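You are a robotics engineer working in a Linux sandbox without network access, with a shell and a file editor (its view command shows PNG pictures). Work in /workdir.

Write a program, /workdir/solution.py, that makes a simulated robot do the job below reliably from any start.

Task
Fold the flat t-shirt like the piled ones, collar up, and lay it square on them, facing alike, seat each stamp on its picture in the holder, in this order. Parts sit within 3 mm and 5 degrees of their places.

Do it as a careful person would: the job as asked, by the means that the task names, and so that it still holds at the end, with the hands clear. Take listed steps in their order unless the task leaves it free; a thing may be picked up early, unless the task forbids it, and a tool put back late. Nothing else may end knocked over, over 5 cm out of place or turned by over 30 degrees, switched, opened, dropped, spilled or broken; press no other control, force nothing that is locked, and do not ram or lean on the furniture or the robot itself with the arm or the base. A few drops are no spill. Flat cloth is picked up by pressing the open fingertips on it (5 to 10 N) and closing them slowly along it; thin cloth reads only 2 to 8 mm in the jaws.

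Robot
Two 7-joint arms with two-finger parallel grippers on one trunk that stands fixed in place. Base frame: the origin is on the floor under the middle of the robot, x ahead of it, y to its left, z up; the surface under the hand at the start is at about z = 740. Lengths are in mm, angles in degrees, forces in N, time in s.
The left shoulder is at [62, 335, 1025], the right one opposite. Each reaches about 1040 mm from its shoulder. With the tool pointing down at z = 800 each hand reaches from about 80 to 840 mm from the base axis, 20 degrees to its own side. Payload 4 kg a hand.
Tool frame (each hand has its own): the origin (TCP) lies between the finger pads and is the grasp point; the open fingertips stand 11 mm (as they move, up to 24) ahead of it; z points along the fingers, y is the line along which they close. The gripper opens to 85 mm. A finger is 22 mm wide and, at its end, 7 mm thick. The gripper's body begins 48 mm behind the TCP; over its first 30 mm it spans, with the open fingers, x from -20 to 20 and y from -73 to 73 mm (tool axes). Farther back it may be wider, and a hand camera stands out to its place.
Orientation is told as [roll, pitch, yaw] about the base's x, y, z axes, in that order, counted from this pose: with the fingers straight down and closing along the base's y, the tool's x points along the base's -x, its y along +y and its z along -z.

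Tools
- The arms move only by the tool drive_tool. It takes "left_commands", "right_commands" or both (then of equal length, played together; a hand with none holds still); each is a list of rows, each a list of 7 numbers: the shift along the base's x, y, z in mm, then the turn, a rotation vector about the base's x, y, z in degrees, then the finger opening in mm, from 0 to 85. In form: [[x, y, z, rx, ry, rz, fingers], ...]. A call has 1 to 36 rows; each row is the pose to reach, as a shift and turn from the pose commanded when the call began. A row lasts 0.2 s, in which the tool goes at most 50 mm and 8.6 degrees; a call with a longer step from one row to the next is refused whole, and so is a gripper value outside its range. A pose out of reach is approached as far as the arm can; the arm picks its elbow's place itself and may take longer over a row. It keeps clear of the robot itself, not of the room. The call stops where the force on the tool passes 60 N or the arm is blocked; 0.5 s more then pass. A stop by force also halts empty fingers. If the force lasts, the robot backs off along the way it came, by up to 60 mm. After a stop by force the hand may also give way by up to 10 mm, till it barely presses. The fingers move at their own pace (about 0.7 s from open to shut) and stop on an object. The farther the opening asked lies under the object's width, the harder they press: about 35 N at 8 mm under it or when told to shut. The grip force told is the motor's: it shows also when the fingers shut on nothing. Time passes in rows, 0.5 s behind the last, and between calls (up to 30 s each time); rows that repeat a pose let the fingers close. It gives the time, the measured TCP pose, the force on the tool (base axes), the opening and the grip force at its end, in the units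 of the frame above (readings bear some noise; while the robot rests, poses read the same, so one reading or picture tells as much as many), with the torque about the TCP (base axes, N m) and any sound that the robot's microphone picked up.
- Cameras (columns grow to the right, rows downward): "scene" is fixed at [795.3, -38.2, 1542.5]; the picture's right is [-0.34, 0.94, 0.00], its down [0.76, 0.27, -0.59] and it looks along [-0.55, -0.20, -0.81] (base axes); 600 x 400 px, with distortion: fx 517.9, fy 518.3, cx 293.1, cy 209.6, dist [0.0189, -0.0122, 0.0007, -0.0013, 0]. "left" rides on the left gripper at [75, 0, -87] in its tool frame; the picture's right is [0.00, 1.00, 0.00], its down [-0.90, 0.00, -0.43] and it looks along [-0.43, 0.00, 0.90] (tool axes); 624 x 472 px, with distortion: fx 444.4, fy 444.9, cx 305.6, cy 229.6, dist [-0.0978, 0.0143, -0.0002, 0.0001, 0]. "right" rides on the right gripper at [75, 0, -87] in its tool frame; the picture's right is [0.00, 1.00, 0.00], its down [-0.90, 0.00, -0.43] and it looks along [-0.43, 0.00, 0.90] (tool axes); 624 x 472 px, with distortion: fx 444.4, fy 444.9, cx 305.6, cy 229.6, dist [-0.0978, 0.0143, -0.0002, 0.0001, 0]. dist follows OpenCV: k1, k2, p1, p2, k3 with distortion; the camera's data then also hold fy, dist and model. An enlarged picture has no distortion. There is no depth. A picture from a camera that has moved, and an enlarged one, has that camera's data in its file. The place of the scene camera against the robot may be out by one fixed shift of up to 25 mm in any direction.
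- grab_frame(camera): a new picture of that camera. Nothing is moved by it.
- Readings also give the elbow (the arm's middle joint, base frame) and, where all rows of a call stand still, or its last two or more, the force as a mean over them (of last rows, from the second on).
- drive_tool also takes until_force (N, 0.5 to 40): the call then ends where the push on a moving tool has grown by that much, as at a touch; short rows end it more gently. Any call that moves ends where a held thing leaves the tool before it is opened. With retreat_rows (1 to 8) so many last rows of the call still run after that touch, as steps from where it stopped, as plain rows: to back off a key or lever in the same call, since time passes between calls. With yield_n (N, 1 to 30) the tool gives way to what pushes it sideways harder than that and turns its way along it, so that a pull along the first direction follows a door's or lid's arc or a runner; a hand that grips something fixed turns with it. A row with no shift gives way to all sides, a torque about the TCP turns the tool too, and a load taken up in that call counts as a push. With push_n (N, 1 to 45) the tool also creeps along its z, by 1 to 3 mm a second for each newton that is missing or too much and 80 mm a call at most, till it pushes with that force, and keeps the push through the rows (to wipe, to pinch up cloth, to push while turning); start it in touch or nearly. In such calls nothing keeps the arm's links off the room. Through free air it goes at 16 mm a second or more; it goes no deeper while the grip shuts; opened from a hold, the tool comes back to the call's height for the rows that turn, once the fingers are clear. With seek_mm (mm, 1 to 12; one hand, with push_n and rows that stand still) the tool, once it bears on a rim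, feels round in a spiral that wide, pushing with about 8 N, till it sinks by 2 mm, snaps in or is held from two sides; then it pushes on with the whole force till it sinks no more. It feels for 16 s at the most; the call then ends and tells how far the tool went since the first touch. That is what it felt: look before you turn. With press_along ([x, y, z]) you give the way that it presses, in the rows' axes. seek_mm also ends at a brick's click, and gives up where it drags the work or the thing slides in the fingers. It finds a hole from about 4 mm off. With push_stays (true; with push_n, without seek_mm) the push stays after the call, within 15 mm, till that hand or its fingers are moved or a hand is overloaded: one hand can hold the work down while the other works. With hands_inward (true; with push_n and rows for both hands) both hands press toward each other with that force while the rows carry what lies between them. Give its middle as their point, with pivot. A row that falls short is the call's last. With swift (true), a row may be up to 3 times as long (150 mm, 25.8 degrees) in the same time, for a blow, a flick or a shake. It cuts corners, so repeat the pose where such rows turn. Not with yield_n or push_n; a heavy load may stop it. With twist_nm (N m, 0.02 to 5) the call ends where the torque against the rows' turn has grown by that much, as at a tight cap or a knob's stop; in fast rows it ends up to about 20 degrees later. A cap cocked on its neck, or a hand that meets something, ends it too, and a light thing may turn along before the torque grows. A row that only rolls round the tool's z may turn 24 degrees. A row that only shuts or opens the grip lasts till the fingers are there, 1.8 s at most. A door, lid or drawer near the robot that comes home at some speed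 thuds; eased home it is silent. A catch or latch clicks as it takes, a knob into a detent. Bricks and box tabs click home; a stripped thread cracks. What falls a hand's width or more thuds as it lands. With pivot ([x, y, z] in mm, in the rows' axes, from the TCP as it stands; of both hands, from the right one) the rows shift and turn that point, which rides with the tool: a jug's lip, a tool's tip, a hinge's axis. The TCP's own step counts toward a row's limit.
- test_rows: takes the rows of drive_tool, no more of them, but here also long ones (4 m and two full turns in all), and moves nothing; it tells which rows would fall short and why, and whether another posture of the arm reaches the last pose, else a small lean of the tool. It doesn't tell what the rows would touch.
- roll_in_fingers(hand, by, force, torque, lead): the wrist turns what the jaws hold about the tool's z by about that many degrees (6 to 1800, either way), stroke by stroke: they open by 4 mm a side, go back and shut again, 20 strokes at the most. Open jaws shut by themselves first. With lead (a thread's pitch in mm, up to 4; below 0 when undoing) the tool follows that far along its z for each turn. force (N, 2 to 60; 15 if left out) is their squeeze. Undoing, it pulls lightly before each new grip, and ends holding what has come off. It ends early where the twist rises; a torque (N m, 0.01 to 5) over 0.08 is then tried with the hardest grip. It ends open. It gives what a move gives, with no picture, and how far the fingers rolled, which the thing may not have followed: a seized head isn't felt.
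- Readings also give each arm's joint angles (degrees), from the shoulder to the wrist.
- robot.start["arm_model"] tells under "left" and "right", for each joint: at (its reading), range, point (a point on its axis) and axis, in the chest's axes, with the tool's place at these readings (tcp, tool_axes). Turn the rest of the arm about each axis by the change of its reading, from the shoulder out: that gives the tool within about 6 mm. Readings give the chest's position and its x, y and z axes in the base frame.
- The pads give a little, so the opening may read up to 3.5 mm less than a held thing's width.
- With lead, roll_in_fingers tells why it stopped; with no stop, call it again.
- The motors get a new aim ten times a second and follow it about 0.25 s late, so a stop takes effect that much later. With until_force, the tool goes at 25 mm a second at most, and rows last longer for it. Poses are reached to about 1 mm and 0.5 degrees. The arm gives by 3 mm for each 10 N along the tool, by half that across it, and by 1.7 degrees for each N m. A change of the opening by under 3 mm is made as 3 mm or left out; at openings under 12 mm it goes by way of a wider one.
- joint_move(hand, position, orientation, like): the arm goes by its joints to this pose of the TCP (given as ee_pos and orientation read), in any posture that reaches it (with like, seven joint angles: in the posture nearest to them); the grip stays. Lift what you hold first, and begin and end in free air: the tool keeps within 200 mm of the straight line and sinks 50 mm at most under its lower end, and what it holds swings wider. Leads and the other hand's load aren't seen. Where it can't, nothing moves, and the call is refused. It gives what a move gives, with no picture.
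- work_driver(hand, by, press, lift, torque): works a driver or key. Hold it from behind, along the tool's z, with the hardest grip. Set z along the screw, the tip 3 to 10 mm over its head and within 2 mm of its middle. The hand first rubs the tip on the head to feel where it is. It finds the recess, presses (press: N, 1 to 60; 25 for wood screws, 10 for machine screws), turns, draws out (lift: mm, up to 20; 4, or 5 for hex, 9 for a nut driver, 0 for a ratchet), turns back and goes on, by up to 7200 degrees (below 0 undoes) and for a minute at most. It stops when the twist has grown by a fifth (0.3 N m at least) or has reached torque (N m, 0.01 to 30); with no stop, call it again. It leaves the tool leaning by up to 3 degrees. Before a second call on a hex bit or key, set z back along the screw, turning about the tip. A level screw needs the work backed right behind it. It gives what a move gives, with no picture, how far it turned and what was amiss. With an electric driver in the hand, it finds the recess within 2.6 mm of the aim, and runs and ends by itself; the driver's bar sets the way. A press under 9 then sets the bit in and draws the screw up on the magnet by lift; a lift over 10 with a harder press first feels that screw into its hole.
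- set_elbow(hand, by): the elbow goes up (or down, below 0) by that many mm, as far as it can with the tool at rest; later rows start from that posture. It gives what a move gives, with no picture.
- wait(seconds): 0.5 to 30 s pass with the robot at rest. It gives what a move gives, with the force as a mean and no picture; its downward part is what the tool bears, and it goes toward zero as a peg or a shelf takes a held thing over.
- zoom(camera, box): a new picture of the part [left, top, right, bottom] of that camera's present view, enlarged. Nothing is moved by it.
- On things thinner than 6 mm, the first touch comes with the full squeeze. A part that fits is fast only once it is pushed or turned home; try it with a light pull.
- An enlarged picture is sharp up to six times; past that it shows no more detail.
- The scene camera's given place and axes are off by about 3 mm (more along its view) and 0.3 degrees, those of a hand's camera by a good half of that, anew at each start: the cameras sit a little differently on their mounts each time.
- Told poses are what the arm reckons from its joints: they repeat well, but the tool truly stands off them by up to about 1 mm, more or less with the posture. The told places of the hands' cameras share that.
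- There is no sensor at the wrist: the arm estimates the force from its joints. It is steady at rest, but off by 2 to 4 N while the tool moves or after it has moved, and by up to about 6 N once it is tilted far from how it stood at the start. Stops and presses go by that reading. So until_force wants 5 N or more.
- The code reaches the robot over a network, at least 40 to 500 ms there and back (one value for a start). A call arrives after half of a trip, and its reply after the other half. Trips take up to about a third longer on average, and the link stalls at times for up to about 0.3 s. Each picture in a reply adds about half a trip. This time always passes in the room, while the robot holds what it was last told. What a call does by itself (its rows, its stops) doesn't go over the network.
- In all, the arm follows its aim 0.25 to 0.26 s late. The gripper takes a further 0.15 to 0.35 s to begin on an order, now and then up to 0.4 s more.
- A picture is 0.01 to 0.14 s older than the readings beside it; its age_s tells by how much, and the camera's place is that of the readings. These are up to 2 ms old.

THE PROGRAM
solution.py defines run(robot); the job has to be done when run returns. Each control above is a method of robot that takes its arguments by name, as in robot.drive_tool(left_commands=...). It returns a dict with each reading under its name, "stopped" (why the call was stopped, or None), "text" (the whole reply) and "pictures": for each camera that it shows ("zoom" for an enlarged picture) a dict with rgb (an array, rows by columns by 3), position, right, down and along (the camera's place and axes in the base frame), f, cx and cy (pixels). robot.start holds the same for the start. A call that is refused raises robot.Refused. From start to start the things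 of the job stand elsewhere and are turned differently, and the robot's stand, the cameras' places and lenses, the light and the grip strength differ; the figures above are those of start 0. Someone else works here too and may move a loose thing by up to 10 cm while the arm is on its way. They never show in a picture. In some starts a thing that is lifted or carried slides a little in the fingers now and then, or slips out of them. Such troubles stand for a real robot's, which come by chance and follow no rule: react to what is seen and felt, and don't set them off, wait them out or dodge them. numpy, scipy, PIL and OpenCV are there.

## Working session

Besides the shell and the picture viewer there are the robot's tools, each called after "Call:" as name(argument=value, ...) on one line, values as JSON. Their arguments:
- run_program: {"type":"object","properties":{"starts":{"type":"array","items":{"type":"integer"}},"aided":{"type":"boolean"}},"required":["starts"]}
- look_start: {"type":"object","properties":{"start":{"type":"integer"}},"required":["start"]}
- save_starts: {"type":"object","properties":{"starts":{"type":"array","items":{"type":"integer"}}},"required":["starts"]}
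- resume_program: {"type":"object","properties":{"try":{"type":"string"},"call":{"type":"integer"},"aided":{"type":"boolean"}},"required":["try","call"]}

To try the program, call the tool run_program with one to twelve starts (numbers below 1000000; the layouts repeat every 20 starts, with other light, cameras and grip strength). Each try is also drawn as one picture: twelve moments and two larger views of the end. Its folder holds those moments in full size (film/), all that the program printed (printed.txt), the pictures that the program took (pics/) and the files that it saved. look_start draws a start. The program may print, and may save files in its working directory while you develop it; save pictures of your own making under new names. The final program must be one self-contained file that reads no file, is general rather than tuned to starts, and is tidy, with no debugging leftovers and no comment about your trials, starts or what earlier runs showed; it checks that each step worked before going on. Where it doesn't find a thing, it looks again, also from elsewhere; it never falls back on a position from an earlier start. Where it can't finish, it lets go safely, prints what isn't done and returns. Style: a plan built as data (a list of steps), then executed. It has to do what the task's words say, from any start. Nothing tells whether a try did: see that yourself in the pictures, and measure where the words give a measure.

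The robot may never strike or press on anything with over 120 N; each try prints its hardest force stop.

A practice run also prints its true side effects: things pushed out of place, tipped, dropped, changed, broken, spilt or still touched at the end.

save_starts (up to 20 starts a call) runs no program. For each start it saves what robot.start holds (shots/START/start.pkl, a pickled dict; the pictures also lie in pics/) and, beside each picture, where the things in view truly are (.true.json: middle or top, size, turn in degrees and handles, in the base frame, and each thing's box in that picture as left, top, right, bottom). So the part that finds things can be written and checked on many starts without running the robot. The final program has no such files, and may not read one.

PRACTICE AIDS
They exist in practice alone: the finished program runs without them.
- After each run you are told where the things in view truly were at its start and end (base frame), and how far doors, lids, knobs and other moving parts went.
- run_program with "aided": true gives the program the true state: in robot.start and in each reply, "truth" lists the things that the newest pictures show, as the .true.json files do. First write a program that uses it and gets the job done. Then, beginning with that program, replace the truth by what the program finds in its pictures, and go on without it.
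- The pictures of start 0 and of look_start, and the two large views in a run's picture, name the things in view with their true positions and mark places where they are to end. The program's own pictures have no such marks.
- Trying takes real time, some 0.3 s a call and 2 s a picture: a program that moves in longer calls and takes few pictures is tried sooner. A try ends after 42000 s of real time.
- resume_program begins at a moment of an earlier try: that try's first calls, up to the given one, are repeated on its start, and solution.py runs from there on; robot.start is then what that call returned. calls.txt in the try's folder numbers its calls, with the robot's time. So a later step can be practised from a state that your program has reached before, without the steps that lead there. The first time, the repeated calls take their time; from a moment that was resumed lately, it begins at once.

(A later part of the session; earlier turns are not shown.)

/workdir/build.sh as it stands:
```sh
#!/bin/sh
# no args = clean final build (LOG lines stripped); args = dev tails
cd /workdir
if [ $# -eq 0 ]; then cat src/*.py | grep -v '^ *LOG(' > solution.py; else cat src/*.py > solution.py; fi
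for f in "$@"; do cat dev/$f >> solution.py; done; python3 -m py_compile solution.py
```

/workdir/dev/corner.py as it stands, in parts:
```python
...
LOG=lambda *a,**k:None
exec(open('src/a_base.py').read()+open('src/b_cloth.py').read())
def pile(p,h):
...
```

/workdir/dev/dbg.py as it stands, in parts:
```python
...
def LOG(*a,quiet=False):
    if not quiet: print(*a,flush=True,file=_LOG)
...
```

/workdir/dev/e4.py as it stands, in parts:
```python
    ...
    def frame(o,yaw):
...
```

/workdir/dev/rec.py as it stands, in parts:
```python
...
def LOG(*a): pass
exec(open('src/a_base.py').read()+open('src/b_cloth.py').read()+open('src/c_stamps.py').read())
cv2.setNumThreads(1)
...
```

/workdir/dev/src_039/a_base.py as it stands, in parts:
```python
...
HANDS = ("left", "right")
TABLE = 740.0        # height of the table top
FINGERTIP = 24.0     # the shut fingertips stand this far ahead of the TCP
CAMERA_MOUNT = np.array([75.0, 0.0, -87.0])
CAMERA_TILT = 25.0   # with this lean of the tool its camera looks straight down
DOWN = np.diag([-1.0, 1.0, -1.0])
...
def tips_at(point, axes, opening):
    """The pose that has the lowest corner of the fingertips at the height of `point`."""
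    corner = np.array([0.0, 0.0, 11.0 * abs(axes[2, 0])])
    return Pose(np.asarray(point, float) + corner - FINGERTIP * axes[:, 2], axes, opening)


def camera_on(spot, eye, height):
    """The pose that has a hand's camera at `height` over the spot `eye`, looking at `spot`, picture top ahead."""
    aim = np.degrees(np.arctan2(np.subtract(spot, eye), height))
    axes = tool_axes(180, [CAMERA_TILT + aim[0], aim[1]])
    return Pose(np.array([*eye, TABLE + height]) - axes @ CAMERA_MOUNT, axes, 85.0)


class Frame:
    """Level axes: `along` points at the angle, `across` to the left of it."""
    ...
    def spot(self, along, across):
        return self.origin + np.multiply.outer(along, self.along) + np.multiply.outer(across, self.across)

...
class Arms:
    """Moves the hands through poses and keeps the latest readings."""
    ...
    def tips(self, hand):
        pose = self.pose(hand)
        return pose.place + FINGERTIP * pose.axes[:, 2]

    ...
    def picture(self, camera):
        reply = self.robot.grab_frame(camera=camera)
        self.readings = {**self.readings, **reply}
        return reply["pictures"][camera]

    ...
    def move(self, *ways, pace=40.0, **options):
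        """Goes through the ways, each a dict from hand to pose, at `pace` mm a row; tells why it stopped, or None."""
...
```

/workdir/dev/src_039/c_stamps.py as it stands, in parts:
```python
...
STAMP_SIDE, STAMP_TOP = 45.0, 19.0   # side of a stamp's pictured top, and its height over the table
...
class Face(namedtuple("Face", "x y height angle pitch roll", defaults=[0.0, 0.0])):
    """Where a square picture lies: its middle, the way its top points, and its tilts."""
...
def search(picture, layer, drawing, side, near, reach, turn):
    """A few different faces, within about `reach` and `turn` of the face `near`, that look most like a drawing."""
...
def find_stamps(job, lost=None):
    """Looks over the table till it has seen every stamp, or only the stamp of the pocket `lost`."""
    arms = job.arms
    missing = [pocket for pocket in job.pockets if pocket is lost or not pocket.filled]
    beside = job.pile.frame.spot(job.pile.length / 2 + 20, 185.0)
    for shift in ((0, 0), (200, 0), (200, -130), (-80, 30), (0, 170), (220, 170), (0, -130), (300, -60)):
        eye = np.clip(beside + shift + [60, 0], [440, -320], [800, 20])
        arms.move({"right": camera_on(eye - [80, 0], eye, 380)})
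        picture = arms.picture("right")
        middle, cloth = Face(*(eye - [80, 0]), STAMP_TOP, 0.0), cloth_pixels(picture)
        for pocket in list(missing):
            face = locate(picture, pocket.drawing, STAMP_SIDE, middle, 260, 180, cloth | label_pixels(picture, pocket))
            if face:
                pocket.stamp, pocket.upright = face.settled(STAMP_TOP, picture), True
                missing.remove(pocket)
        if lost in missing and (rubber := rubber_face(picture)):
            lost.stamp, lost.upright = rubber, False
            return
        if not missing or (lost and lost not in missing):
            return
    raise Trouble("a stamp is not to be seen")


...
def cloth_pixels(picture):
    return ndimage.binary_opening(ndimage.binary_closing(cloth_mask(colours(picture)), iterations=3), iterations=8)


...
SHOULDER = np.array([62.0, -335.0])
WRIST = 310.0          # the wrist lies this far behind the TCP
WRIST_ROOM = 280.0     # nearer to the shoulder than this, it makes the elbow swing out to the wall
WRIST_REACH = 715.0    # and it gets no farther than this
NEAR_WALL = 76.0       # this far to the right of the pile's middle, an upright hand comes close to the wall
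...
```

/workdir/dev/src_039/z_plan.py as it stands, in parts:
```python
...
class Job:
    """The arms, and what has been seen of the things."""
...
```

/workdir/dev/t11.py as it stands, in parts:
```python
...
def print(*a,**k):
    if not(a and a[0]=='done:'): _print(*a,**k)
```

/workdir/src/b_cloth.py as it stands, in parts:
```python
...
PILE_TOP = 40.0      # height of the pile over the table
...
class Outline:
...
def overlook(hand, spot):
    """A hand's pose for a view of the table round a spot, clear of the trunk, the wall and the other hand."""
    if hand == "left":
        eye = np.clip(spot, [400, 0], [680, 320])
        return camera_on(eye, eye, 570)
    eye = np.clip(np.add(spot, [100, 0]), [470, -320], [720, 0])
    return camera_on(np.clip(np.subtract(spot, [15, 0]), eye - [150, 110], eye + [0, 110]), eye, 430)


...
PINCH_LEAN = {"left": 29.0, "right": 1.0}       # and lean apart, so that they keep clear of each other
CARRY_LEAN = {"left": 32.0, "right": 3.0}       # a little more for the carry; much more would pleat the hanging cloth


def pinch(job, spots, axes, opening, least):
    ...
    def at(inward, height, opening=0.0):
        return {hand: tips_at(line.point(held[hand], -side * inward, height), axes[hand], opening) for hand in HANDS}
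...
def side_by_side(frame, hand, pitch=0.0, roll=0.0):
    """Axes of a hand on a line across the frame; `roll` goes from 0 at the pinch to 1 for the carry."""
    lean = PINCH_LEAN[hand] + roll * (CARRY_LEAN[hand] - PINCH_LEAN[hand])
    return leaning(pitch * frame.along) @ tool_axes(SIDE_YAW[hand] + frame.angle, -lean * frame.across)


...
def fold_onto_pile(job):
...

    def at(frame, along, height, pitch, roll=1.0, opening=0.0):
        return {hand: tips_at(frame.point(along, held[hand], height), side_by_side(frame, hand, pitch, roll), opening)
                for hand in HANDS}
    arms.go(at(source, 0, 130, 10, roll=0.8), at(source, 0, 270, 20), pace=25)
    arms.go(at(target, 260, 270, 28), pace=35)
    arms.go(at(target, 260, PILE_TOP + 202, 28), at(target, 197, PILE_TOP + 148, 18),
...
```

Call:
run_program(starts=[309,310,311,312,313,314,315,316])

```text
start 309: the program ran to its end; ended at 232 s after 136 calls; force stops 0; side effects: none; picture: runs/043_start309/film.png
truly, at the start (base frame, mm): stamped yellow t-shirt middle [481.0, 70.0, 742.0], its own corners (two of the hem, then the upper outer ends) [[250.0, 237.0, 742.0], [250.0, -96.0, 742.0], [596.0, -182.0, 743.0], [596.0, 322.0, 743.0]], the middle of its top edge [684.0, 70.0, 742.0], 100% lying open; wooden coffee stamp middle [274.0, -144.0, 749.0], turned -102.0 degrees; wooden cup stamp middle [348.0, -166.0, 749.0], turned -93.0 degrees; wooden steam stamp middle [461.0, -179.0, 749.0], turned -79.0 degrees; folded yellow t-shirt middle [347.0, -354.0, 771.0], turned -87.0 degrees; blue stamp holder middle [560.0, -350.0, 747.0], turned -90.0 degrees; folded yellow t-shirt middle [359.0, -348.0, 750.0], turned -89.0 degrees; brown ink cube middle [670.0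, -400.0, 749.0], turned -90.0 degrees
truly, at the end (base frame, mm): stamped yellow t-shirt middle [343.0, -352.0, 797.0], its own corners (two of the hem, then the upper outer ends) [[429.0, -273.0, 783.0], [444.0, -380.0, 793.0], [394.0, -303.0, 808.0], [386.0, -359.0, 796.0]], the middle of its top edge [455.0, -361.0, 783.0], 26% lying open; wooden coffee stamp middle [560.0, -350.0, 757.0], turned -90.0 degrees; wooden cup stamp middle [560.0, -412.0, 757.0], turned -91.0 degrees; wooden steam stamp middle [559.0, -288.0, 757.0], turned -90.0 degrees; folded yellow t-shirt middle [347.0, -354.0, 771.0], turned -87.0 degrees; folded yellow t-shirt middle [359.0, -348.0, 750.0], turned -89.0 degrees; blue stamp holder middle [560.0, -350.0, 747.0], turned -90.0 degrees; brown ink cube middle [670.0, -400.0, 749.0], turned -90.0 degrees
done: find the pile and the shirt
done: fold the shirt's left side under
done: fold the shirt's right side under
done: fold the shirt in half onto the pile
laid shirt: edges within 14 mm and size within 16 mm of the pile's, collar 9 mm off its middle
done: check the shirt on the pile
done: take the left hand aside
done: read the pictures in the holder
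done: find the stamps
done: seat the stamp of the right pocket
done: seat the stamp of the middle pocket
done: seat the stamp of the left pocket
done: check the stamps in the holder
done: take the hands clear

start 310: the program ran to its end; ended at 232 s after 134 calls; force stops 0; side effects: none; picture: runs/043_start310/film.png
truly, at the start (base frame, mm): stamped yellow t-shirt middle [581.0, 70.0, 742.0], its own corners (two of the hem, then the upper outer ends) [[350.0, 237.0, 742.0], [350.0, -96.0, 742.0], [696.0, -182.0, 743.0], [696.0, 322.0, 743.0]], the middle of its top edge [784.0, 70.0, 742.0], 100% lying open; wooden coffee stamp middle [348.0, -139.0, 749.0], turned -85.0 degrees; wooden cup stamp middle [425.0, -146.0, 749.0], turned -100.0 degrees; wooden steam stamp middle [543.0, -186.0, 749.0], turned -110.0 degrees; folded yellow t-shirt middle [447.0, -357.0, 771.0], turned -91.0 degrees; folded yellow t-shirt middle [457.0, -356.0, 750.0], turned -94.0 degrees; blue stamp holder middle [660.0, -350.0, 747.0], turned -90.0 degrees; brown ink cube middle [770.0, -400.0, 749.0], turned -90.0 degrees
truly, at the end (base frame, mm): stamped yellow t-shirt middle [446.0, -357.0, 796.0], its own corners (two of the hem, then the upper outer ends) [[549.0, -317.0, 789.0], [543.0, -404.0, 784.0], [493.0, -301.0, 806.0], [489.0, -407.0, 794.0]], the middle of its top edge [556.0, -365.0, 783.0], 25% lying open; wooden coffee stamp middle [660.0, -350.0, 757.0], turned -90.0 degrees; wooden cup stamp middle [660.0, -411.0, 757.0], turned -90.0 degrees; wooden steam stamp middle [660.0, -288.0, 757.0], turned -90.0 degrees; folded yellow t-shirt middle [447.0, -357.0, 771.0], turned -91.0 degrees; folded yellow t-shirt middle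 [457.0, -356.0, 750.0], turned -94.0 degrees; blue stamp holder middle [660.0, -350.0, 747.0], turned -90.0 degrees
done: find the pile and the shirt
done: fold the shirt's left side under
done: fold the shirt's right side under
done: fold the shirt in half onto the pile
laid shirt: edges within 8 mm and size within 8 mm of the pile's, collar 2 mm off its middle
done: check the shirt on the pile
done: take the left hand aside
done: read the pictures in the holder
done: find the stamps
done: seat the stamp of the right pocket
done: seat the stamp of the middle pocket
done: seat the stamp of the left pocket
done: check the stamps in the holder
done: take the hands clear

start 311: the program ran to its end; ended at 295 s after 147 calls; force stops 0; side effects: none; picture: runs/043_start311/film.png
truly, at the start (base frame, mm): stamped yellow t-shirt middle [481.0, 20.0, 742.0], its own corners (two of the hem, then the upper outer ends) [[250.0, 187.0, 742.0], [250.0, -146.0, 742.0], [596.0, -232.0, 743.0], [596.0, 272.0, 743.0]], the middle of its top edge [684.0, 20.0, 742.0], 100% lying open; wooden coffee stamp middle [288.0, -182.0, 749.0], turned -113.0 degrees; wooden cup stamp middle [368.0, -222.0, 749.0], turned -92.0 degrees; wooden steam stamp middle [451.0, -185.0, 749.0], turned -74.0 degrees; folded yellow t-shirt middle [355.0, -395.0, 771.0], turned -93.0 degrees; folded yellow t-shirt middle [365.0, -395.0, 750.0], turned -96.0 degrees; blue stamp holder middle [560.0, -400.0, 747.0], turned -90.0 degrees; brown ink cube middle [670.0, -450.0, 749.0], turned -90.0 degrees
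truly, at the end (base frame, mm): stamped yellow t-shirt middle [349.0, -392.0, 795.0], its own corners (two of the hem, then the upper outer ends) [[451.0, -374.0, 789.0], [449.0, -418.0, 789.0], [395.0, -345.0, 800.0], [392.0, -415.0, 792.0]], the middle of its top edge [459.0, -402.0, 788.0], 25% lying open; wooden coffee stamp middle [560.0, -401.0, 757.0], turned -90.0 degrees; wooden cup stamp middle [561.0, -462.0, 757.0], turned -90.0 degrees; wooden steam stamp middle [560.0, -338.0, 757.0], turned -90.0 degrees; folded yellow t-shirt middle [355.0, -395.0, 771.0], turned -93.0 degrees; folded yellow t-shirt middle [365.0, -395.0, 750.0], turned -96.0 degrees; blue stamp holder middle [560.0, -400.0, 747.0], turned -90.0 degrees; brown ink cube middle [670.0, -450.0, 749.0], turned -90.0 degrees
done: find the pile and the shirt
done: fold the shirt's left side under
done: fold the shirt's right side under
done: fold the shirt in half onto the pile
laid shirt: edges within 6 mm and size within 7 mm of the pile's, collar 1 mm off its middle
done: check the shirt on the pile
done: take the left hand aside
done: read the pictures in the holder
done: find the stamps
done: seat the stamp of the right pocket
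done: seat the stamp of the middle pocket
done: seat the stamp of the left pocket
done: check the stamps in the holder
done: take the hands clear

start 312: the program ran to its end; ended at 322 s after 145 calls; force stops 0; side effects: none; picture: runs/043_start312/film.png
truly, at the start (base frame, mm): stamped yellow t-shirt middle [512.0, 135.0, 742.0], its own corners (two of the hem, then the upper outer ends) [[293.0, 317.0, 742.0], [270.0, -15.0, 742.0], [609.0, -125.0, 743.0], [644.0, 378.0, 743.0]], the middle of its top edge [714.0, 120.0, 742.0], 100% lying open; wooden coffee stamp middle [266.0, -190.0, 749.0], turned -83.0 degrees; wooden cup stamp middle [365.0, -167.0, 749.0], turned -83.0 degrees; wooden steam stamp middle [444.0, -188.0, 749.0], turned -105.0 degrees; folded yellow t-shirt middle [363.0, -362.0, 771.0], turned -90.0 degrees; folded yellow t-shirt middle [373.0, -359.0, 750.0], turned -93.0 degrees; blue stamp holder middle [560.0, -350.0, 747.0], turned -90.0 degrees
truly, at the end (base frame, mm): stamped yellow t-shirt middle [356.0, -361.0, 796.0], its own corners (two of the hem, then the upper outer ends) [[460.0, -286.0, 786.0], [469.0, -400.0, 791.0], [379.0, -313.0, 801.0], [384.0, -404.0, 795.0]], the middle of its top edge [468.0, -361.0, 785.0], 25% lying open; wooden coffee stamp middle [560.0, -350.0, 757.0], turned -90.0 degrees; wooden cup stamp middle [560.0, -412.0, 757.0], turned -90.0 degrees; wooden steam stamp middle [559.0, -288.0, 757.0], turned -90.0 degrees; folded yellow t-shirt middle [363.0, -362.0, 771.0], turned -90.0 degrees; folded yellow t-shirt middle [373.0, -359.0, 750.0], turned -93.0 degrees; blue stamp holder middle [560.0, -350.0, 747.0], turned -90.0 degrees; brown ink cube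 middle [670.0, -400.0, 749.0], turned -90.0 degrees
done: find the pile and the shirt
done: fold the shirt's left side under
done: fold the shirt's right side under
done: fold the shirt in half onto the pile
laid shirt: edges within 20 mm and size within 16 mm of the pile's, collar 11 mm off its middle
done: check the shirt on the pile
done: take the left hand aside
done: read the pictures in the holder
done: find the stamps
done: seat the stamp of the right pocket
done: seat the stamp of the middle pocket
done: seat the stamp of the left pocket
done: check the stamps in the holder
done: take the hands clear

start 313: the program ran to its end; ended at 254 s after 140 calls; force stops 0; side effects: none; picture: runs/043_start313/film.png
truly, at the start (base frame, mm): stamped yellow t-shirt middle [518.0, 138.0, 742.0], its own corners (two of the hem, then the upper outer ends) [[275.0, 287.0, 742.0], [299.0, -45.0, 742.0], [650.0, -106.0, 743.0], [615.0, 397.0, 743.0]], the middle of its top edge [720.0, 152.0, 742.0], 100% lying open; wooden coffee stamp middle [268.0, -141.0, 749.0], turned -85.0 degrees; wooden cup stamp middle [347.0, -145.0, 749.0], turned -64.0 degrees; wooden steam stamp middle [473.0, -170.0, 749.0], turned -89.0 degrees; folded yellow t-shirt middle [352.0, -358.0, 771.0], turned -91.0 degrees; folded yellow t-shirt middle [362.0, -356.0, 750.0], turned -94.0 degrees; blue stamp holder middle [560.0, -350.0, 747.0], turned -90.0 degrees; brown ink cube middle [670.0, -400.0, 749.0], turned -90.0 degrees
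truly, at the end (base frame, mm): stamped yellow t-shirt middle [344.0, -360.0, 795.0], its own corners (two of the hem, then the upper outer ends) [[452.0, -325.0, 789.0], [432.0, -380.0, 794.0], [394.0, -308.0, 795.0], [383.0, -395.0, 802.0]], the middle of its top edge [455.0, -372.0, 785.0], 26% lying open; wooden coffee stamp middle [559.0, -350.0, 757.0], turned -90.0 degrees; wooden cup stamp middle [559.0, -413.0, 757.0], turned -90.0 degrees; wooden steam stamp middle [560.0, -288.0, 757.0], turned -90.0 degrees; folded yellow t-shirt middle [352.0, -358.0, 771.0], turned -91.0 degrees; folded yellow t-shirt middle [362.0, -356.0, 750.0], turned -94.0 degrees; blue stamp holder middle [560.0, -350.0, 747.0], turned -90.0 degrees; brown ink cube middle [670.0, -400.0, 749.0], turned -90.0 degrees
done: find the pile and the shirt
done: fold the shirt's left side under
done: fold the shirt's right side under
done: fold the shirt in half onto the pile
laid shirt: edges within 9 mm and size within 12 mm of the pile's, collar 5 mm off its middle
done: check the shirt on the pile
done: take the left hand aside
done: read the pictures in the holder
done: find the stamps
done: seat the stamp of the right pocket
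done: seat the stamp of the middle pocket
done: seat the stamp of the left pocket
done: check the stamps in the holder
done: take the hands clear

start 314: the program ran to its end; ended at 134 s after 53 calls; force stops 0; side effects: none; picture: runs/043_start314/film.png
truly, at the start (base frame, mm): stamped yellow t-shirt middle [481.0, 70.0, 742.0], its own corners (two of the hem, then the upper outer ends) [[250.0, 237.0, 742.0], [250.0, -96.0, 742.0], [596.0, -182.0, 743.0], [596.0, 322.0, 743.0]], the middle of its top edge [684.0, 70.0, 742.0], 100% lying open; wooden coffee stamp middle [285.0, -183.0, 749.0], turned -100.0 degrees; wooden cup stamp middle [355.0, -182.0, 749.0], turned -99.0 degrees; wooden steam stamp middle [433.0, -148.0, 749.0], turned -110.0 degrees; folded yellow t-shirt middle [349.0, -344.0, 771.0], turned -90.0 degrees; folded yellow t-shirt middle [359.0, -341.0, 750.0], turned -92.0 degrees; blue stamp holder middle [560.0, -350.0, 747.0], turned -90.0 degrees
truly, at the end (base frame, mm): stamped yellow t-shirt middle [391.0, -340.0, 795.0], its own corners (two of the hem, then the upper outer ends) [[468.0, -309.0, 782.0], [479.0, -371.0, 765.0], [456.0, -303.0, 804.0], [441.0, -319.0, 788.0]], the middle of its top edge [487.0, -335.0, 759.0], 26% lying open; wooden coffee stamp middle [285.0, -183.0, 749.0], turned -100.0 degrees; wooden cup stamp middle [355.0, -182.0, 749.0], turned -99.0 degrees; wooden steam stamp middle [433.0, -148.0, 749.0], turned -110.0 degrees; folded yellow t-shirt middle [349.0, -344.0, 771.0], turned -90.0 degrees; folded yellow t-shirt middle [359.0, -341.0, 750.0], turned -92.0 degrees; blue stamp holder middle [560.0, -350.0, 747.0], turned -90.0 degrees; brown ink cube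 middle [670.0, -400.0, 749.0], turned -90.0 degrees
done: find the pile and the shirt
done: fold the shirt's left side under
done: fold the shirt's right side under
stopped, since a move ended early: stopped in row 3 (right hand): the arm was blocked (upper arm on something outside); the commanded pose is now the measured one
not done: fold the shirt in half onto the pile; check the shirt on the pile; take the left hand aside; read the pictures in the holder; find the stamps; seat the stamp of the right pocket; seat the stamp of the middle pocket; seat the stamp of the left pocket; check the stamps in the holder; take the hands clear

start 315: the program ran to its end; ended at 287 s after 162 calls; force stops 0; side effects: none; picture: runs/043_start315/film.png
truly, at the start (base frame, mm): stamped yellow t-shirt middle [465.0, 82.0, 742.0], its own corners (two of the hem, then the upper outer ends) [[219.0, 226.0, 742.0], [250.0, -105.0, 742.0], [601.0, -159.0, 743.0], [556.0, 343.0, 743.0]], the middle of its top edge [667.0, 100.0, 742.0], 100% lying open; wooden coffee stamp middle [256.0, -214.0, 749.0], turned -87.0 degrees; wooden cup stamp middle [361.0, -210.0, 749.0], turned -103.0 degrees; wooden steam stamp middle [461.0, -181.0, 749.0], turned -89.0 degrees; folded yellow t-shirt middle [365.0, -405.0, 771.0], turned -89.0 degrees; blue stamp holder middle [560.0, -400.0, 747.0], turned -90.0 degrees; folded yellow t-shirt middle [375.0, -400.0, 750.0], turned -91.0 degrees; brown ink cube middle [670.0, -450.0, 749.0], turned -90.0 degrees
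truly, at the end (base frame, mm): stamped yellow t-shirt middle [362.0, -409.0, 796.0], its own corners (two of the hem, then the upper outer ends) [[462.0, -347.0, 783.0], [466.0, -432.0, 791.0], [397.0, -372.0, 794.0], [406.0, -451.0, 791.0]], the middle of its top edge [474.0, -422.0, 786.0], 25% lying open; wooden coffee stamp middle [560.0, -399.0, 757.0], turned -90.0 degrees; wooden cup stamp middle [560.0, -461.0, 757.0], turned -90.0 degrees; wooden steam stamp middle [560.0, -338.0, 757.0], turned -90.0 degrees; folded yellow t-shirt middle [365.0, -405.0, 771.0], turned -89.0 degrees; folded yellow t-shirt middle [375.0, -400.0, 750.0], turned -91.0 degrees; blue stamp holder middle [560.0, -400.0, 747.0], turned -90.0 degrees; brown ink cube middle [670.0, -450.0, 749.0], turned -90.0 degrees
done: find the pile and the shirt
done: fold the shirt's left side under
done: fold the shirt's right side under
done: fold the shirt in half onto the pile
laid shirt: edges within 13 mm and size within 15 mm of the pile's, collar 14 mm off its middle
done: check the shirt on the pile
done: take the left hand aside
done: read the pictures in the holder
done: find the stamps
trying again: the fingers missed the stamp
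done: seat the stamp of the right pocket
done: seat the stamp of the middle pocket
done: seat the stamp of the left pocket
done: check the stamps in the holder
done: take the hands clear

start 316: the program ran to its end; ended at 288 s after 136 calls; force stops 0; side effects: none; picture: runs/043_start316/film.png
truly, at the start (base frame, mm): stamped yellow t-shirt middle [518.0, 141.0, 742.0], its own corners (two of the hem, then the upper outer ends) [[289.0, 312.0, 742.0], [284.0, -21.0, 742.0], [628.0, -113.0, 743.0], [637.0, 391.0, 743.0]], the middle of its top edge [721.0, 138.0, 742.0], 100% lying open; wooden coffee stamp middle [311.0, -168.0, 749.0], turned -76.0 degrees; wooden cup stamp middle [397.0, -143.0, 749.0], turned -69.0 degrees; wooden steam stamp middle [515.0, -126.0, 749.0], turned -93.0 degrees; blue stamp holder middle [610.0, -350.0, 747.0], turned -90.0 degrees; folded yellow t-shirt middle [396.0, -346.0, 771.0], turned -88.0 degrees; folded yellow t-shirt middle [406.0, -342.0, 750.0], turned -91.0 degrees; brown ink cube middle [720.0, -400.0, 749.0], turned -90.0 degrees
truly, at the end (base frame, mm): stamped yellow t-shirt middle [397.0, -342.0, 795.0], its own corners (two of the hem, then the upper outer ends) [[501.0, -304.0, 788.0], [502.0, -363.0, 790.0], [432.0, -295.0, 801.0], [438.0, -378.0, 790.0]], the middle of its top edge [505.0, -339.0, 792.0], 25% lying open; wooden coffee stamp middle [610.0, -350.0, 757.0], turned -90.0 degrees; wooden cup stamp middle [611.0, -413.0, 757.0], turned -90.0 degrees; wooden steam stamp middle [611.0, -287.0, 757.0], turned -90.0 degrees; folded yellow t-shirt middle [396.0, -346.0, 771.0], turned -88.0 degrees; folded yellow t-shirt middle [406.0, -342.0, 750.0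], turned -91.0 degrees; blue stamp holder middle [611.0, -350.0, 747.0], turned -90.0 degrees; brown ink cube middle [720.0, -400.0, 749.0], turned -90.0 degrees
done: find the pile and the shirt
done: fold the shirt's left side under
done: fold the shirt's right side under
done: fold the shirt in half onto the pile
laid shirt: edges within 9 mm and size within 11 mm of the pile's, collar 1 mm off its middle
done: check the shirt on the pile
done: take the left hand aside
done: read the pictures in the holder
done: find the stamps
done: seat the stamp of the right pocket
done: seat the stamp of the middle pocket
done: seat the stamp of the left pocket
done: check the stamps in the holder
done: take the hands clear
```

```bash
cd /workdir; tail -12 runs/043_start314/calls.txt | cut -c1-420; ls runs/043_start314/film; python3 dev/ev3.py 043 2>&1 | tail -11
```

```text
42 105.6 s drive_tool
43 105.9 s grab_frame
44 106.4 s grab_frame
45 108.2 s drive_tool
46 114.0 s drive_tool
47 118.0 s drive_tool
48 121.3 s drive_tool
49 124.5 s drive_tool
50 126.6 s drive_tool
51 130.9 s drive_tool
52 132.3 s drive_tool
53 134.1 s drive_tool
00_0s.png
01_20s.png
02_26s.png
03_41s.png
04_53s.png
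05_66s.png
06_77s.png
07_90s.png
08_102s.png
09_114s.png
10_121s.png
11_134s.png
309   L1 89 | L  77 R  91 W 168 | flare  28   0 | max 201 min 164 len 239 | v  95 -106 u -6  4 | col  -9 ang -2.3
310   L1 84 | L  78 R  83 W 161 | flare  16  14 | max 186 min 161 len 235 | v  89  -97 u -2  8 | col   2 ang -3.3
311   L1 86 | L  87 R  83 W 170 | flare   4  12 | max 189 min 170 len 232 | v  95  -94 u -2  6 | col  -1 ang  0.6
312   L1 85 | L  75 R  88 W 163 | flare  37   5 | max 201 min 162 len 235 | v 112  -89 u -5  3 | col -11 ang  3.8
313   L1 84 | L  87 R  84 W 172 | flare  14   8 | max 189 min 169 len 240 | v  90  -99 u -10  3 | col  -5 ang -1.3
314   L1 88 | L  83 R  90 W 174 | flare  -4   1 | max 174 min 166 len 216 | v  88  -86 u 12 -1 | col   4 ang  0.1
315   L1 87 | L  78 R  83 W 162 | flare  38   6 | max 202 min 172 len 235 | v  96 -106 u -2  7 | col -14 ang -2.1
316   L1 86 | L  86 R  79 W 165 | flare   8  15 | max 192 min 162 len 228 | v 100  -93 u  4  9 | col   1 ang  0.3
043 mean [ 86.1  81.4  85.1 166.6  17.7   7.7 192.  165.7 232.5  95.6 -96.4  -1.3   4.9  -4.1  -0.5]
043 sd   [ 1.7  4.6  3.9  4.6 14.7  5.2  8.8  4.   7.2  7.2  6.9  6.4  3.1  6.2  2.1]
```

View /workdir/runs/043_start314/film.png

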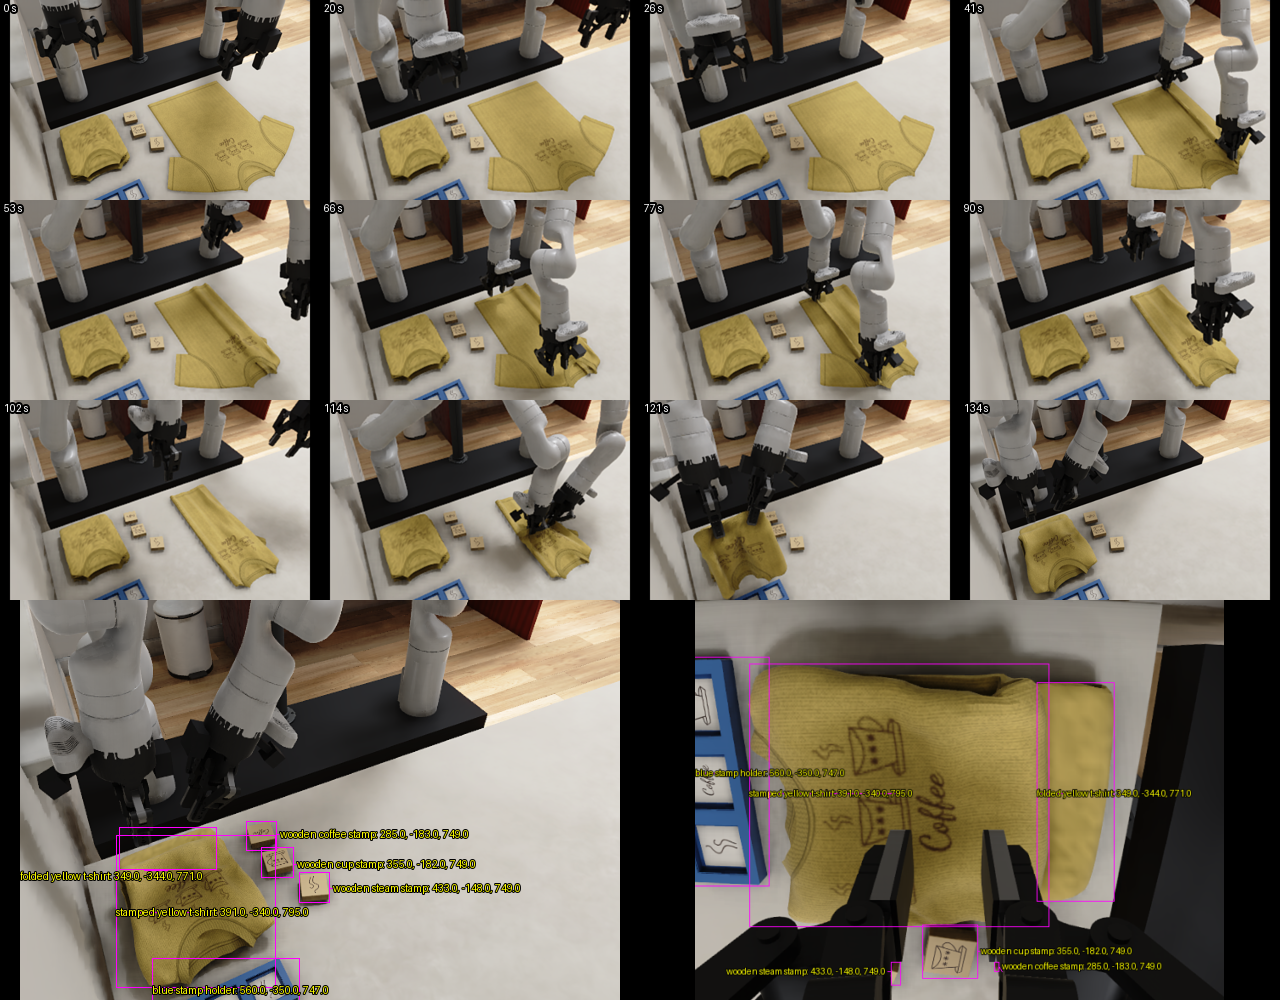

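```bash
cd /workdir; cat > dev/el.py <<'EOF'
"""right elbow and j7 from the last pile look to the end of the lay"""
import sys,glob,re
for r in sys.argv[1:]:
  for d in sorted(glob.glob(f'runs/{r}_*'),key=lambda d:int(d.split('start')[1])):
    L=open(d+'/dbg.txt').read().split('\n')
    i=max([k for k,l in enumerate(L) if '#pinch_mi' in l] or [len(L)]); out=[]
    for l in L[i:]:
        m=re.search(r'#(pinch_mi|fold_ont) .* r (\S+) (\S+) (\S+) F .* E (\S+) (\S+) (\S+) j7 (\S+)',l)
        if m: out.append('(%s %s %s|%s)'%m.groups()[4:]); 
        if m and len(out)==5: tip=m.groups()[1:4]
    print(d[5:8],d[14:].ljust(3),*out[:5],'tip',*tip)
EOF
python3 dev/el.py 038 040
cat > dev/r1.py <<'EOF'

def run(robot):
    job=Job(robot); arms=job.arms; arms.asked={h:0.0 for h in HANDS}
    def show(tag):
        L=arms.readings
        print(tag,'tips',arms.tips('right').round(),'E',np.round(L['right_elbow']),'J',np.round(L['right_joint angles']),(L['stopped'] or '')[:90] if 'stopped' in L else '')
    show('start'); print('left J',np.round(arms.readings['left_joint angles']),'chest',arms.readings.get('chest position'))
    arms.picture('scene')
    F=Frame((0,0),0.0); tips={h:arms.tips(h) for h in HANDS}
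    for s in np.arange(1,7)/6:
        stop=arms.move({h:tips_at(np.array([tips[h][0]-82*s,tips[h][1],TABLE+PILE_TOP+82-60*s]),side_by_side(F,h,2-18*s,1.0),0.0) for h in HANDS},pace=18)
        show('%.2f'%s)
        if stop: break
    arms.picture('scene')
EOF
./build.sh dbg.py r1.py
```

```text
038 12  (147 -171 1405|-117) (142 -54 1331|-134) (93 -308 1444|-70) (183 -255 1420|-56) (271 -230 1375|-52) tip 296 -394 803
038 203 (242 -111 1335|-98) (230 -32 1269|-119) (194 -247 1415|-57) (257 -222 1381|-53) (318 -204 1333|-54) tip 397 -385 802
038 255 (130 -208 1421|-106) (99 -102 1376|-126) (107 -309 1443|-56) (200 -275 1418|-47) (289 -252 1369|-44) tip 300 -438 802
038 256 (154 -139 1388|-107) (138 -37 1317|-125) (128 -277 1437|-65) (208 -237 1408|-56) (283 -213 1362|-54) tip 336 -378 803
038 257 (163 -121 1375|-99) (138 -30 1310|-117) (201 -236 1410|-57) (262 -215 1376|-54) (322 -200 1328|-53) tip 399 -384 803
038 262 (118 -216 1426|-114) (99 -95 1372|-130) (83 -309 1445|-90) (177 -242 1419|-66) (262 -217 1376|-60) tip 292 -363 803
038 267 (162 -146 1389|-105) (140 -45 1324|-123) (117 -286 1439|-66) (199 -243 1413|-56) (280 -218 1366|-53) tip 322 -383 802
038 268 (121 -225 1428|-113) (103 -104 1377|-130) (83 -313 1445|-84) (175 -247 1421|-62) (265 -219 1375|-57) tip 291 -372 802
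038 270 (203 -136 1370|-93) (170 -47 1316|-111) (185 -243 1417|-58) (253 -217 1381|-54) (313 -203 1336|-53) tip 383 -385 803
038 271 (117 -241 1432|-105) (93 -129 1393|-124) (87 -312 1444|-68) (195 -253 1416|-52) (282 -236 1370|-47) tip 286 -418 803
038 275 (124 -219 1426|-109) (95 -109 1381|-128) (107 -309 1442|-58) (200 -275 1418|-50) (287 -257 1372|-45) tip 302 -437 803
038 277 (155 -121 1378|-101) (134 -29 1310|-120) (201 -241 1411|-59) (261 -219 1377|-55) (321 -202 1329|-54) tip 399 -384 802
040 203 (251 -110 1329|-97) (231 -35 1271|-116) (196 -241 1413|-56) (259 -216 1378|-53) (319 -203 1331|-52) tip 397 -386 802
040 256 (154 -143 1390|-108) (138 -40 1320|-125) (128 -281 1437|-65) (206 -238 1409|-57) (282 -216 1363|-54) tip 335 -377 802
040 257 (165 -125 1377|-99) (139 -33 1312|-117) (200 -241 1412|-58) (260 -216 1377|-56) (321 -201 1329|-54) tip 398 -382 802
040 262 (120 -214 1425|-112) (101 -99 1374|-130) (84 -308 1444|-90) (175 -243 1420|-67) (262 -219 1377|-60) tip 292 -363 803
040 270 (207 -133 1367|-92) (168 -46 1316|-112) (185 -243 1417|-58) (253 -218 1382|-54) (315 -203 1335|-54) tip 385 -384 802
040 277 (159 -121 1376|-100) (140 -29 1309|-118) (201 -238 1410|-57) (260 -216 1377|-55) (321 -202 1329|-54) tip 400 -383 803
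040 285 (125 -207 1422|-111) (106 -89 1367|-128) (67 -341 1446|-92) (171 -234 1419|-59) (259 -204 1374|-52) tip 280 -369 802
040 286 (204 -105 1350|-104) (205 -21 1271|-124) (190 -242 1415|-58) (253 -223 1383|-55) (315 -201 1334|-55) tip 394 -378 803
040 288 (123 -220 1426|-109) (98 -106 1379|-127) (84 -309 1444|-83) (178 -243 1419|-61) (265 -219 1375|-55) tip 291 -373 803
040 289 (125 -212 1423|-109) (101 -100 1375|-127) (75 -322 1445|-74) (173 -243 1421|-52) (265 -207 1372|-46) tip 286 -387 803
040 291 (125 -226 1427|-103) (94 -124 1390|-122) (92 -310 1444|-65) (195 -258 1417|-51) (283 -241 1371|-47) tip 288 -420 802
040 293 (167 -149 1389|-105) (138 -48 1328|-123) (76 -321 1445|-79) (179 -239 1418|-54) (269 -211 1370|-49) tip 284 -387 802
```

Call:
resume_program(try="043_start314", call=49, aided=true)

```text
start 314: the program ran to its end; ended at 129 s after 4 calls; force stops 0; side effects: fair tee is still touched; picture: runs/044_start314/film.png
truly, at the start (base frame, mm): stamped yellow t-shirt middle [481.0, 70.0, 742.0], its own corners (two of the hem, then the upper outer ends) [[250.0, 237.0, 742.0], [250.0, -96.0, 742.0], [596.0, -182.0, 743.0], [596.0, 322.0, 743.0]], the middle of its top edge [684.0, 70.0, 742.0], 100% lying open; wooden coffee stamp middle [285.0, -183.0, 749.0], turned -100.0 degrees; wooden cup stamp middle [355.0, -182.0, 749.0], turned -99.0 degrees; wooden steam stamp middle [433.0, -148.0, 749.0], turned -110.0 degrees; folded yellow t-shirt middle [349.0, -344.0, 771.0], turned -90.0 degrees; folded yellow t-shirt middle [359.0, -341.0, 750.0], turned -92.0 degrees; blue stamp holder middle [560.0, -350.0, 747.0], turned -90.0 degrees
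truly, at the end (base frame, mm): stamped yellow t-shirt middle [401.0, -340.0, 814.0], its own corners (two of the hem, then the upper outer ends) [[472.0, -313.0, 781.0], [482.0, -373.0, 763.0], [461.0, -304.0, 804.0], [443.0, -321.0, 787.0]], the middle of its top edge [491.0, -335.0, 760.0], 21% lying open; wooden coffee stamp middle [285.0, -183.0, 749.0], turned -100.0 degrees; wooden cup stamp middle [355.0, -182.0, 749.0], turned -99.0 degrees; wooden steam stamp middle [433.0, -148.0, 749.0], turned -110.0 degrees; folded yellow t-shirt middle [349.0, -344.0, 771.0], turned -90.0 degrees; folded yellow t-shirt middle [359.0, -341.0, 750.0], turned -92.0 degrees; blue stamp holder middle [560.0, -350.0, 747.0], turned -90.0 degrees
start tips [ 363. -372.  862.] E [ 150. -434. 1423.] J [ 124.  -20.  122.  129.   30.   42. -114.] 
left J [  56.   43.   -2.   83.  -28.   28. -125.] chest [-0.1, -0.0, 1024.7]
0.17 tips [ 351. -375.  859.] E [ 156. -437. 1420.] J [ 126.  -21.  123.  129.   31.   44. -115.] 
0.33 tips [ 349. -378.  858.] E [ 158. -436. 1420.] J [ 126.  -21.  123.  129.   32.   45. -115.] stopped in row 2 (right hand): the arm was blocked (upper arm on something outside); the c
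```

```bash
cd /workdir; cat > dev/el2.py <<'EOF'
"""per step: least forward offset of the right elbow when it is within 45 mm (in y) of the shoulder or beyond"""
import sys,glob,re,collections
R=collections.defaultdict(list)
for r in sys.argv[1:]:
  for d in glob.glob(f'runs/{r}_*/dbg.txt'):
    for l in open(d):
        m=re.search(r'#(\S+) .*r (\S+) (\S+) (\S+) F .* E (\S+) (\S+) (\S+) j7 (\S+)',l)
        if m and re.search(r'(\| |w\d+ )r ',l):
            x,y=float(m[5])-62,float(m[6])+335
            R[m[1]].append((round((x*x+y*y)**.5),x,y,m[2],m[3],m[4],d.split('/')[1]))
for k,v in R.items():
    v.sort(); print(k.ljust(9),len(v),'nearest',*['(%d,%d tip %s %s %s)'%e[1:6] for e in v[:3]],'| most right (%d,%d tip %s %s %s %s)'%min(v,key=lambda e:e[2])[1:])
EOF
python3 dev/el2.py 035 037 038 040 041; echo; python3 dev/el2.py 021 022 028
```

```text
take_pos  52 nearest (80,86 tip 450 -261 1036) (78,94 tip 450 -260 1036) (79,93 tip 450 -260 1036) | most right (118,-79 tip 450 -260 1036 037_start270)
find_clo  164 nearest (0,-2 tip 410 -339 1051) (1,-2 tip 411 -339 1051) (1,-2 tip 411 -339 1051) | most right (-8,-11 tip 413 -325 1050 035_start262)
look_at_  154 nearest (1,-1 tip 411 -337 1051) (0,-2 tip 411 -328 1050) (0,-2 tip 411 -330 1050) | most right (-7,-11 tip 412 -325 1049 035_start262)
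pinch     459 nearest (89,206 tip 266 -30 775) (88,208 tip 272 -31 775) (90,211 tip 275 -25 775) | most right (89,206 tip 266 -30 775 035_start211)
swing_un  612 nearest (33,81 tip 263 -68 914) (35,86 tip 268 -65 916) (36,86 tip 274 -66 916) | most right (33,81 tip 263 -68 914 035_start211)
pinch_mi  51 nearest (49,84 tip 397 -175 1017) (55,94 tip 411 -165 1017) (58,103 tip 411 -168 1017) | most right (49,84 tip 397 -175 1017 035_start211)
fold_ont  381 nearest (5,-6 tip 505 -379 1011) (10,6 tip 506 -389 1011) (11,10 tip 509 -367 1010) | most right (5,-6 tip 505 -379 1011 040_start285)
park      51 nearest (81,42 tip 450 -260 1035) (81,42 tip 450 -260 1035) (80,45 tip 450 -259 1036) | most right (84,41 tip 449 -260 1035 035_start203)
look      12 nearest (109,91 tip 286 -360 891) (111,94 tip 285 -360 890) (119,83 tip 291 -395 893) | most right (142,75 tip 293 -436 891 041_start255)

take_pos  35 nearest (103,-45 tip 450 -260 1036) (103,-46 tip 450 -260 1036) (105,-47 tip 450 -260 1035) | most right (121,-84 tip 450 -260 1036 028_start16)
find_clo  86 nearest (1,-2 tip 408 -327 1051) (1,-2 tip 409 -327 1051) (0,-3 tip 412 -340 1051) | most right (1,-37 tip 412 -329 1050 021_start20)
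look_at_  83 nearest (0,-2 tip 408 -324 1051) (0,-2 tip 411 -328 1050) (1,-2 tip 408 -326 1051) | most right (-7,-11 tip 413 -324 1049 021_start22)
pinch     249 nearest (91,205 tip 269 -34 775) (143,180 tip 359 -114 775) (85,222 tip 265 5 775) | most right (143,180 tip 359 -114 775 028_start11)
swing_un  288 nearest (33,82 tip 264 -68 916) (34,90 tip 271 -40 940) (38,108 tip 257 -25 915) | most right (33,82 tip 264 -68 916 021_start31)
pinch_mi  24 nearest (62,72 tip 407 -173 1016) (63,85 tip 394 -123 1016) (71,99 tip 409 -124 1016) | most right (62,72 tip 407 -173 1016 021_start31)
fold_ont  168 nearest (0,-5 tip 498 -380 1010) (-2,-7 tip 495 -392 1010) (8,4 tip 505 -377 1010) | most right (-2,-7 tip 495 -392 1010 021_start25)
park      92 nearest (85,19 tip 450 -260 1036) (84,27 tip 450 -260 1035) (86,17 tip 450 -260 1036) | most right (93,-5 tip 451 -260 1036 028_start4)
_eval     24 nearest (340,31 tip 700 -330 1035) (340,39 tip 700 -331 1036) (341,32 tip 700 -330 1036) | most right (343,28 tip 700 -330 1037 022_start97)
find_hol  38 nearest (136,86 tip 515 -323 895) (152,69 tip 526 -370 896) (145,84 tip 523 -340 896) | most right (152,69 tip 526 -370 896 028_start11)
find_sta  122 nearest (2,-1 tip 402 -211 995) (3,0 tip 401 -211 995) (3,0 tip 402 -211 995) | most right (1,-20 tip 391 -216 995 021_start35)
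hover     681 nearest (106,89 tip 284 -154 812) (105,91 tip 283 -154 812) (106,92 tip 286 -154 811) | most right (253,-81 tip 562 -411 820 028_start4)
grip_sta  600 nearest (141,117 tip 261 -127 776) (141,117 tip 284 -154 774) (109,151 tip 259 -129 774) | most right (293,-38 tip 562 -398 754 028_start4)
carry_st  309 nearest (112,154 tip 303 -157 782) (102,167 tip 296 -154 782) (133,168 tip 349 -174 781) | most right (285,-47 tip 560 -412 765 028_start4)
insert_s  297 nearest (291,-7 tip 558 -340 755) (291,-7 tip 558 -340 755) (291,-26 tip 561 -352 754) | most right (291,-43 tip 560 -411 755 028_start4)
set_down  185 nearest (72,123 tip 303 -157 828) (64,135 tip 296 -155 826) (95,145 tip 349 -175 826) | most right (308,-11 tip 559 -463 754 021_start35)
rise      71 nearest (39,177 tip 500 -71 920) (40,177 tip 501 -70 920) (43,177 tip 505 -74 921) | most right (211,-72 tip 561 -411 920 028_start4)
_away     22 nearest (118,328 tip 357 186 762) (119,328 tip 358 187 762) (120,348 tip 357 231 761) | most right (118,328 tip 357 186 762 028_start11)
_wall     9 nearest (220,93 tip 558 -260 889) (263,65 tip 613 -260 889) (291,87 tip 559 -284 747) | most right (319,61 tip 612 -284 745 028_start7)
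release_  230 nearest (151,161 tip 411 -98 817) (169,161 tip 393 -113 793) (168,173 tip 389 -85 793) | most right (281,-43 tip 560 -412 774 028_start4)
_droppin  60 nearest (280,24 tip 559 -294 774) (282,-12 tip 560 -359 773) (282,-2 tip 560 -335 774) | most right (282,-43 tip 561 -411 774 028_start4)
shift_st  94 nearest (177,169 tip 394 -114 776) (176,179 tip 389 -86 776) (179,179 tip 400 -94 776) | most right (271,94 tip 559 -175 788 028_start4)
measure_  24 nearest (36,185 tip 492 -75 906) (38,185 tip 493 -74 906) (39,188 tip 496 -72 906) | most right (176,179 tip 616 -73 911 028_start2)
```

View /workdir/dev/m.jpg

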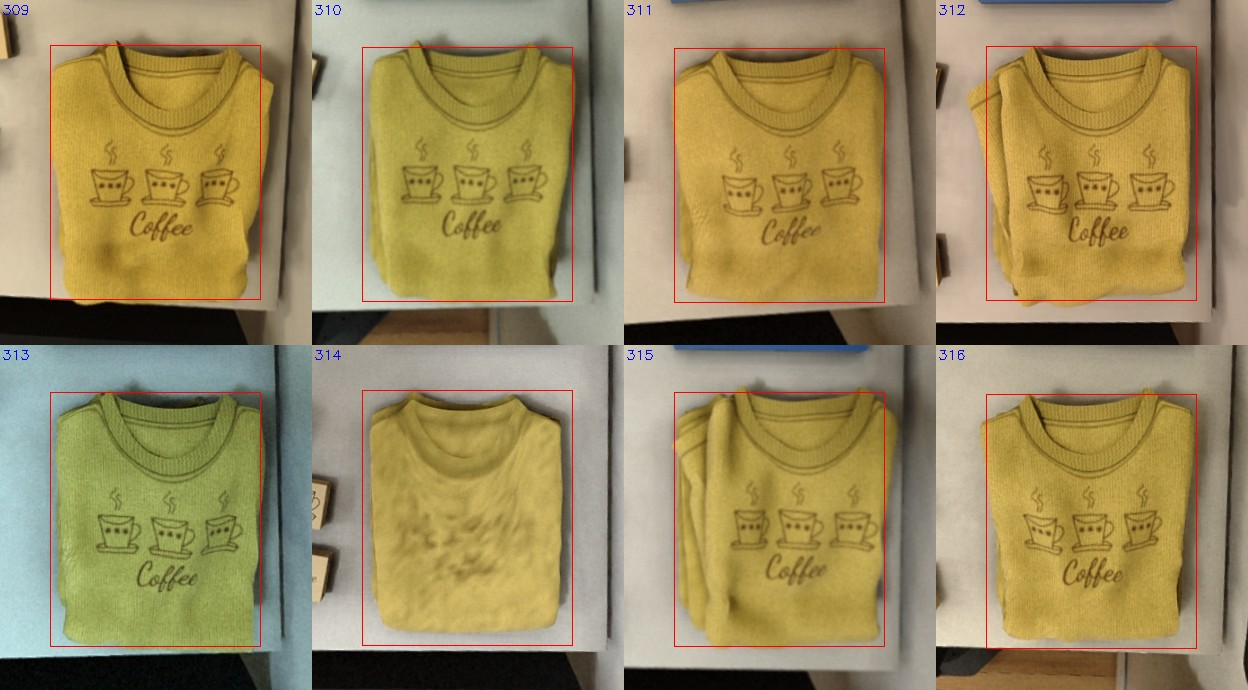

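```bash
cd /workdir && cp -r src dev/src_042 && python3 - <<'EOF'
def edit(p,pairs):
    s=open(p).read()
    for a,b in pairs:
        assert s.count(a)==1,a
        s=s.replace(a,b)
    open(p,'w').write(s)
edit('src/a_base.py',[
('''FINGERTIP = 24.0     # the shut fingertips stand this far ahead of the TCP
''','''FINGERTIP = 24.0     # the shut fingertips stand this far ahead of the TCP
WRIST = 310.0        # the wrist lies this far behind it
''')])
edit('src/c_stamps.py',[
('''WRIST = 310.0          # the wrist lies this far behind the TCP
WRIST_ROOM = 280.0     # nearer to the shoulder than this, it makes the elbow swing out to the wall
''','''WRIST_ROOM = 280.0     # nearer to the shoulder than this, the wrist makes the elbow swing out to the wall
'''),
('eye = np.clip(beside + shift + [60, 0], [440, -320], [800, 20])','eye = np.clip(beside + shift + [60, 0], [490, -320], [800, 20])'),
('''        arms.move({"right": camera_on(eye - [80, 0], eye, 380)})
        picture = arms.picture("right")
        middle, cloth = Face(*(eye - [80, 0]), STAMP_TOP, 0.0), cloth_pixels(picture)
''','''        arms.move({"right": camera_on(eye - [105, 0], eye, 380)})
        picture = arms.picture("right")
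        middle, cloth = Face(*(eye - [105, 0]), STAMP_TOP, 0.0), cloth_pixels(picture)
''')])
edit('src/b_cloth.py',[
('''    eye = np.clip(np.add(spot, [100, 0]), [470, -320], [720, 0])
    return camera_on(np.clip(np.subtract(spot, [15, 0]), eye - [150, 110], eye + [0, 110]), eye, 430)
''','''    eye = np.clip(np.add(spot, [100, 0]), [520, -320], [720, 0])
    return camera_on(np.clip(np.subtract(spot, [15, 0]), eye - [190, 110], eye + [0, 110]), eye, 430)
'''),
('''CARRY_LEAN = {"left": 32.0, "right": 3.0}       # a little more for the carry; much more would pleat the hanging cloth
''','''CARRY_LEAN = {"left": 32.0, "right": 3.0}       # a little more for the carry; much more would pleat the hanging cloth
WRIST_AHEAD = 410.0                             # with the wrist farther back, the upright upper arm may tip to the wall
'''),
('''    def at(frame, along, height, pitch, roll=1.0, opening=0.0):
        return {hand''','''    def at(frame, along, height, pitch, roll=1.0, opening=0.0):
        if frame is target:
            ahead = max(frame.spot(along, held["right"])[0] - WRIST_AHEAD, 0.0)
            pitch = min(pitch, math.degrees(ahead / (WRIST + FINGERTIP)))
        return {hand''')])
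EOF
cat > dev/v.py <<'EOF'
KINDS=dict(W={})
VARIANTS={}; DEFAULT='W'
EOF
cat > dev/t12.py <<'EOF'

# full job with debug log; joints logged too
_d2=Arms.drive
def _j(self,rows,**o):
    r=_d2(self,rows,**o)
    if 'right' in rows: LOG('     J',np.round(self.readings['right_joint angles']).astype(int).tolist())
    return r
Arms.drive=_j
LOG('variant',0,'W')
_print=print
def print(*a,**k):
    if not(a and a[0]=='done:'): _print(*a,**k)
EOF
./build.sh dbg.py t12.py
```

```text
(no output)
```

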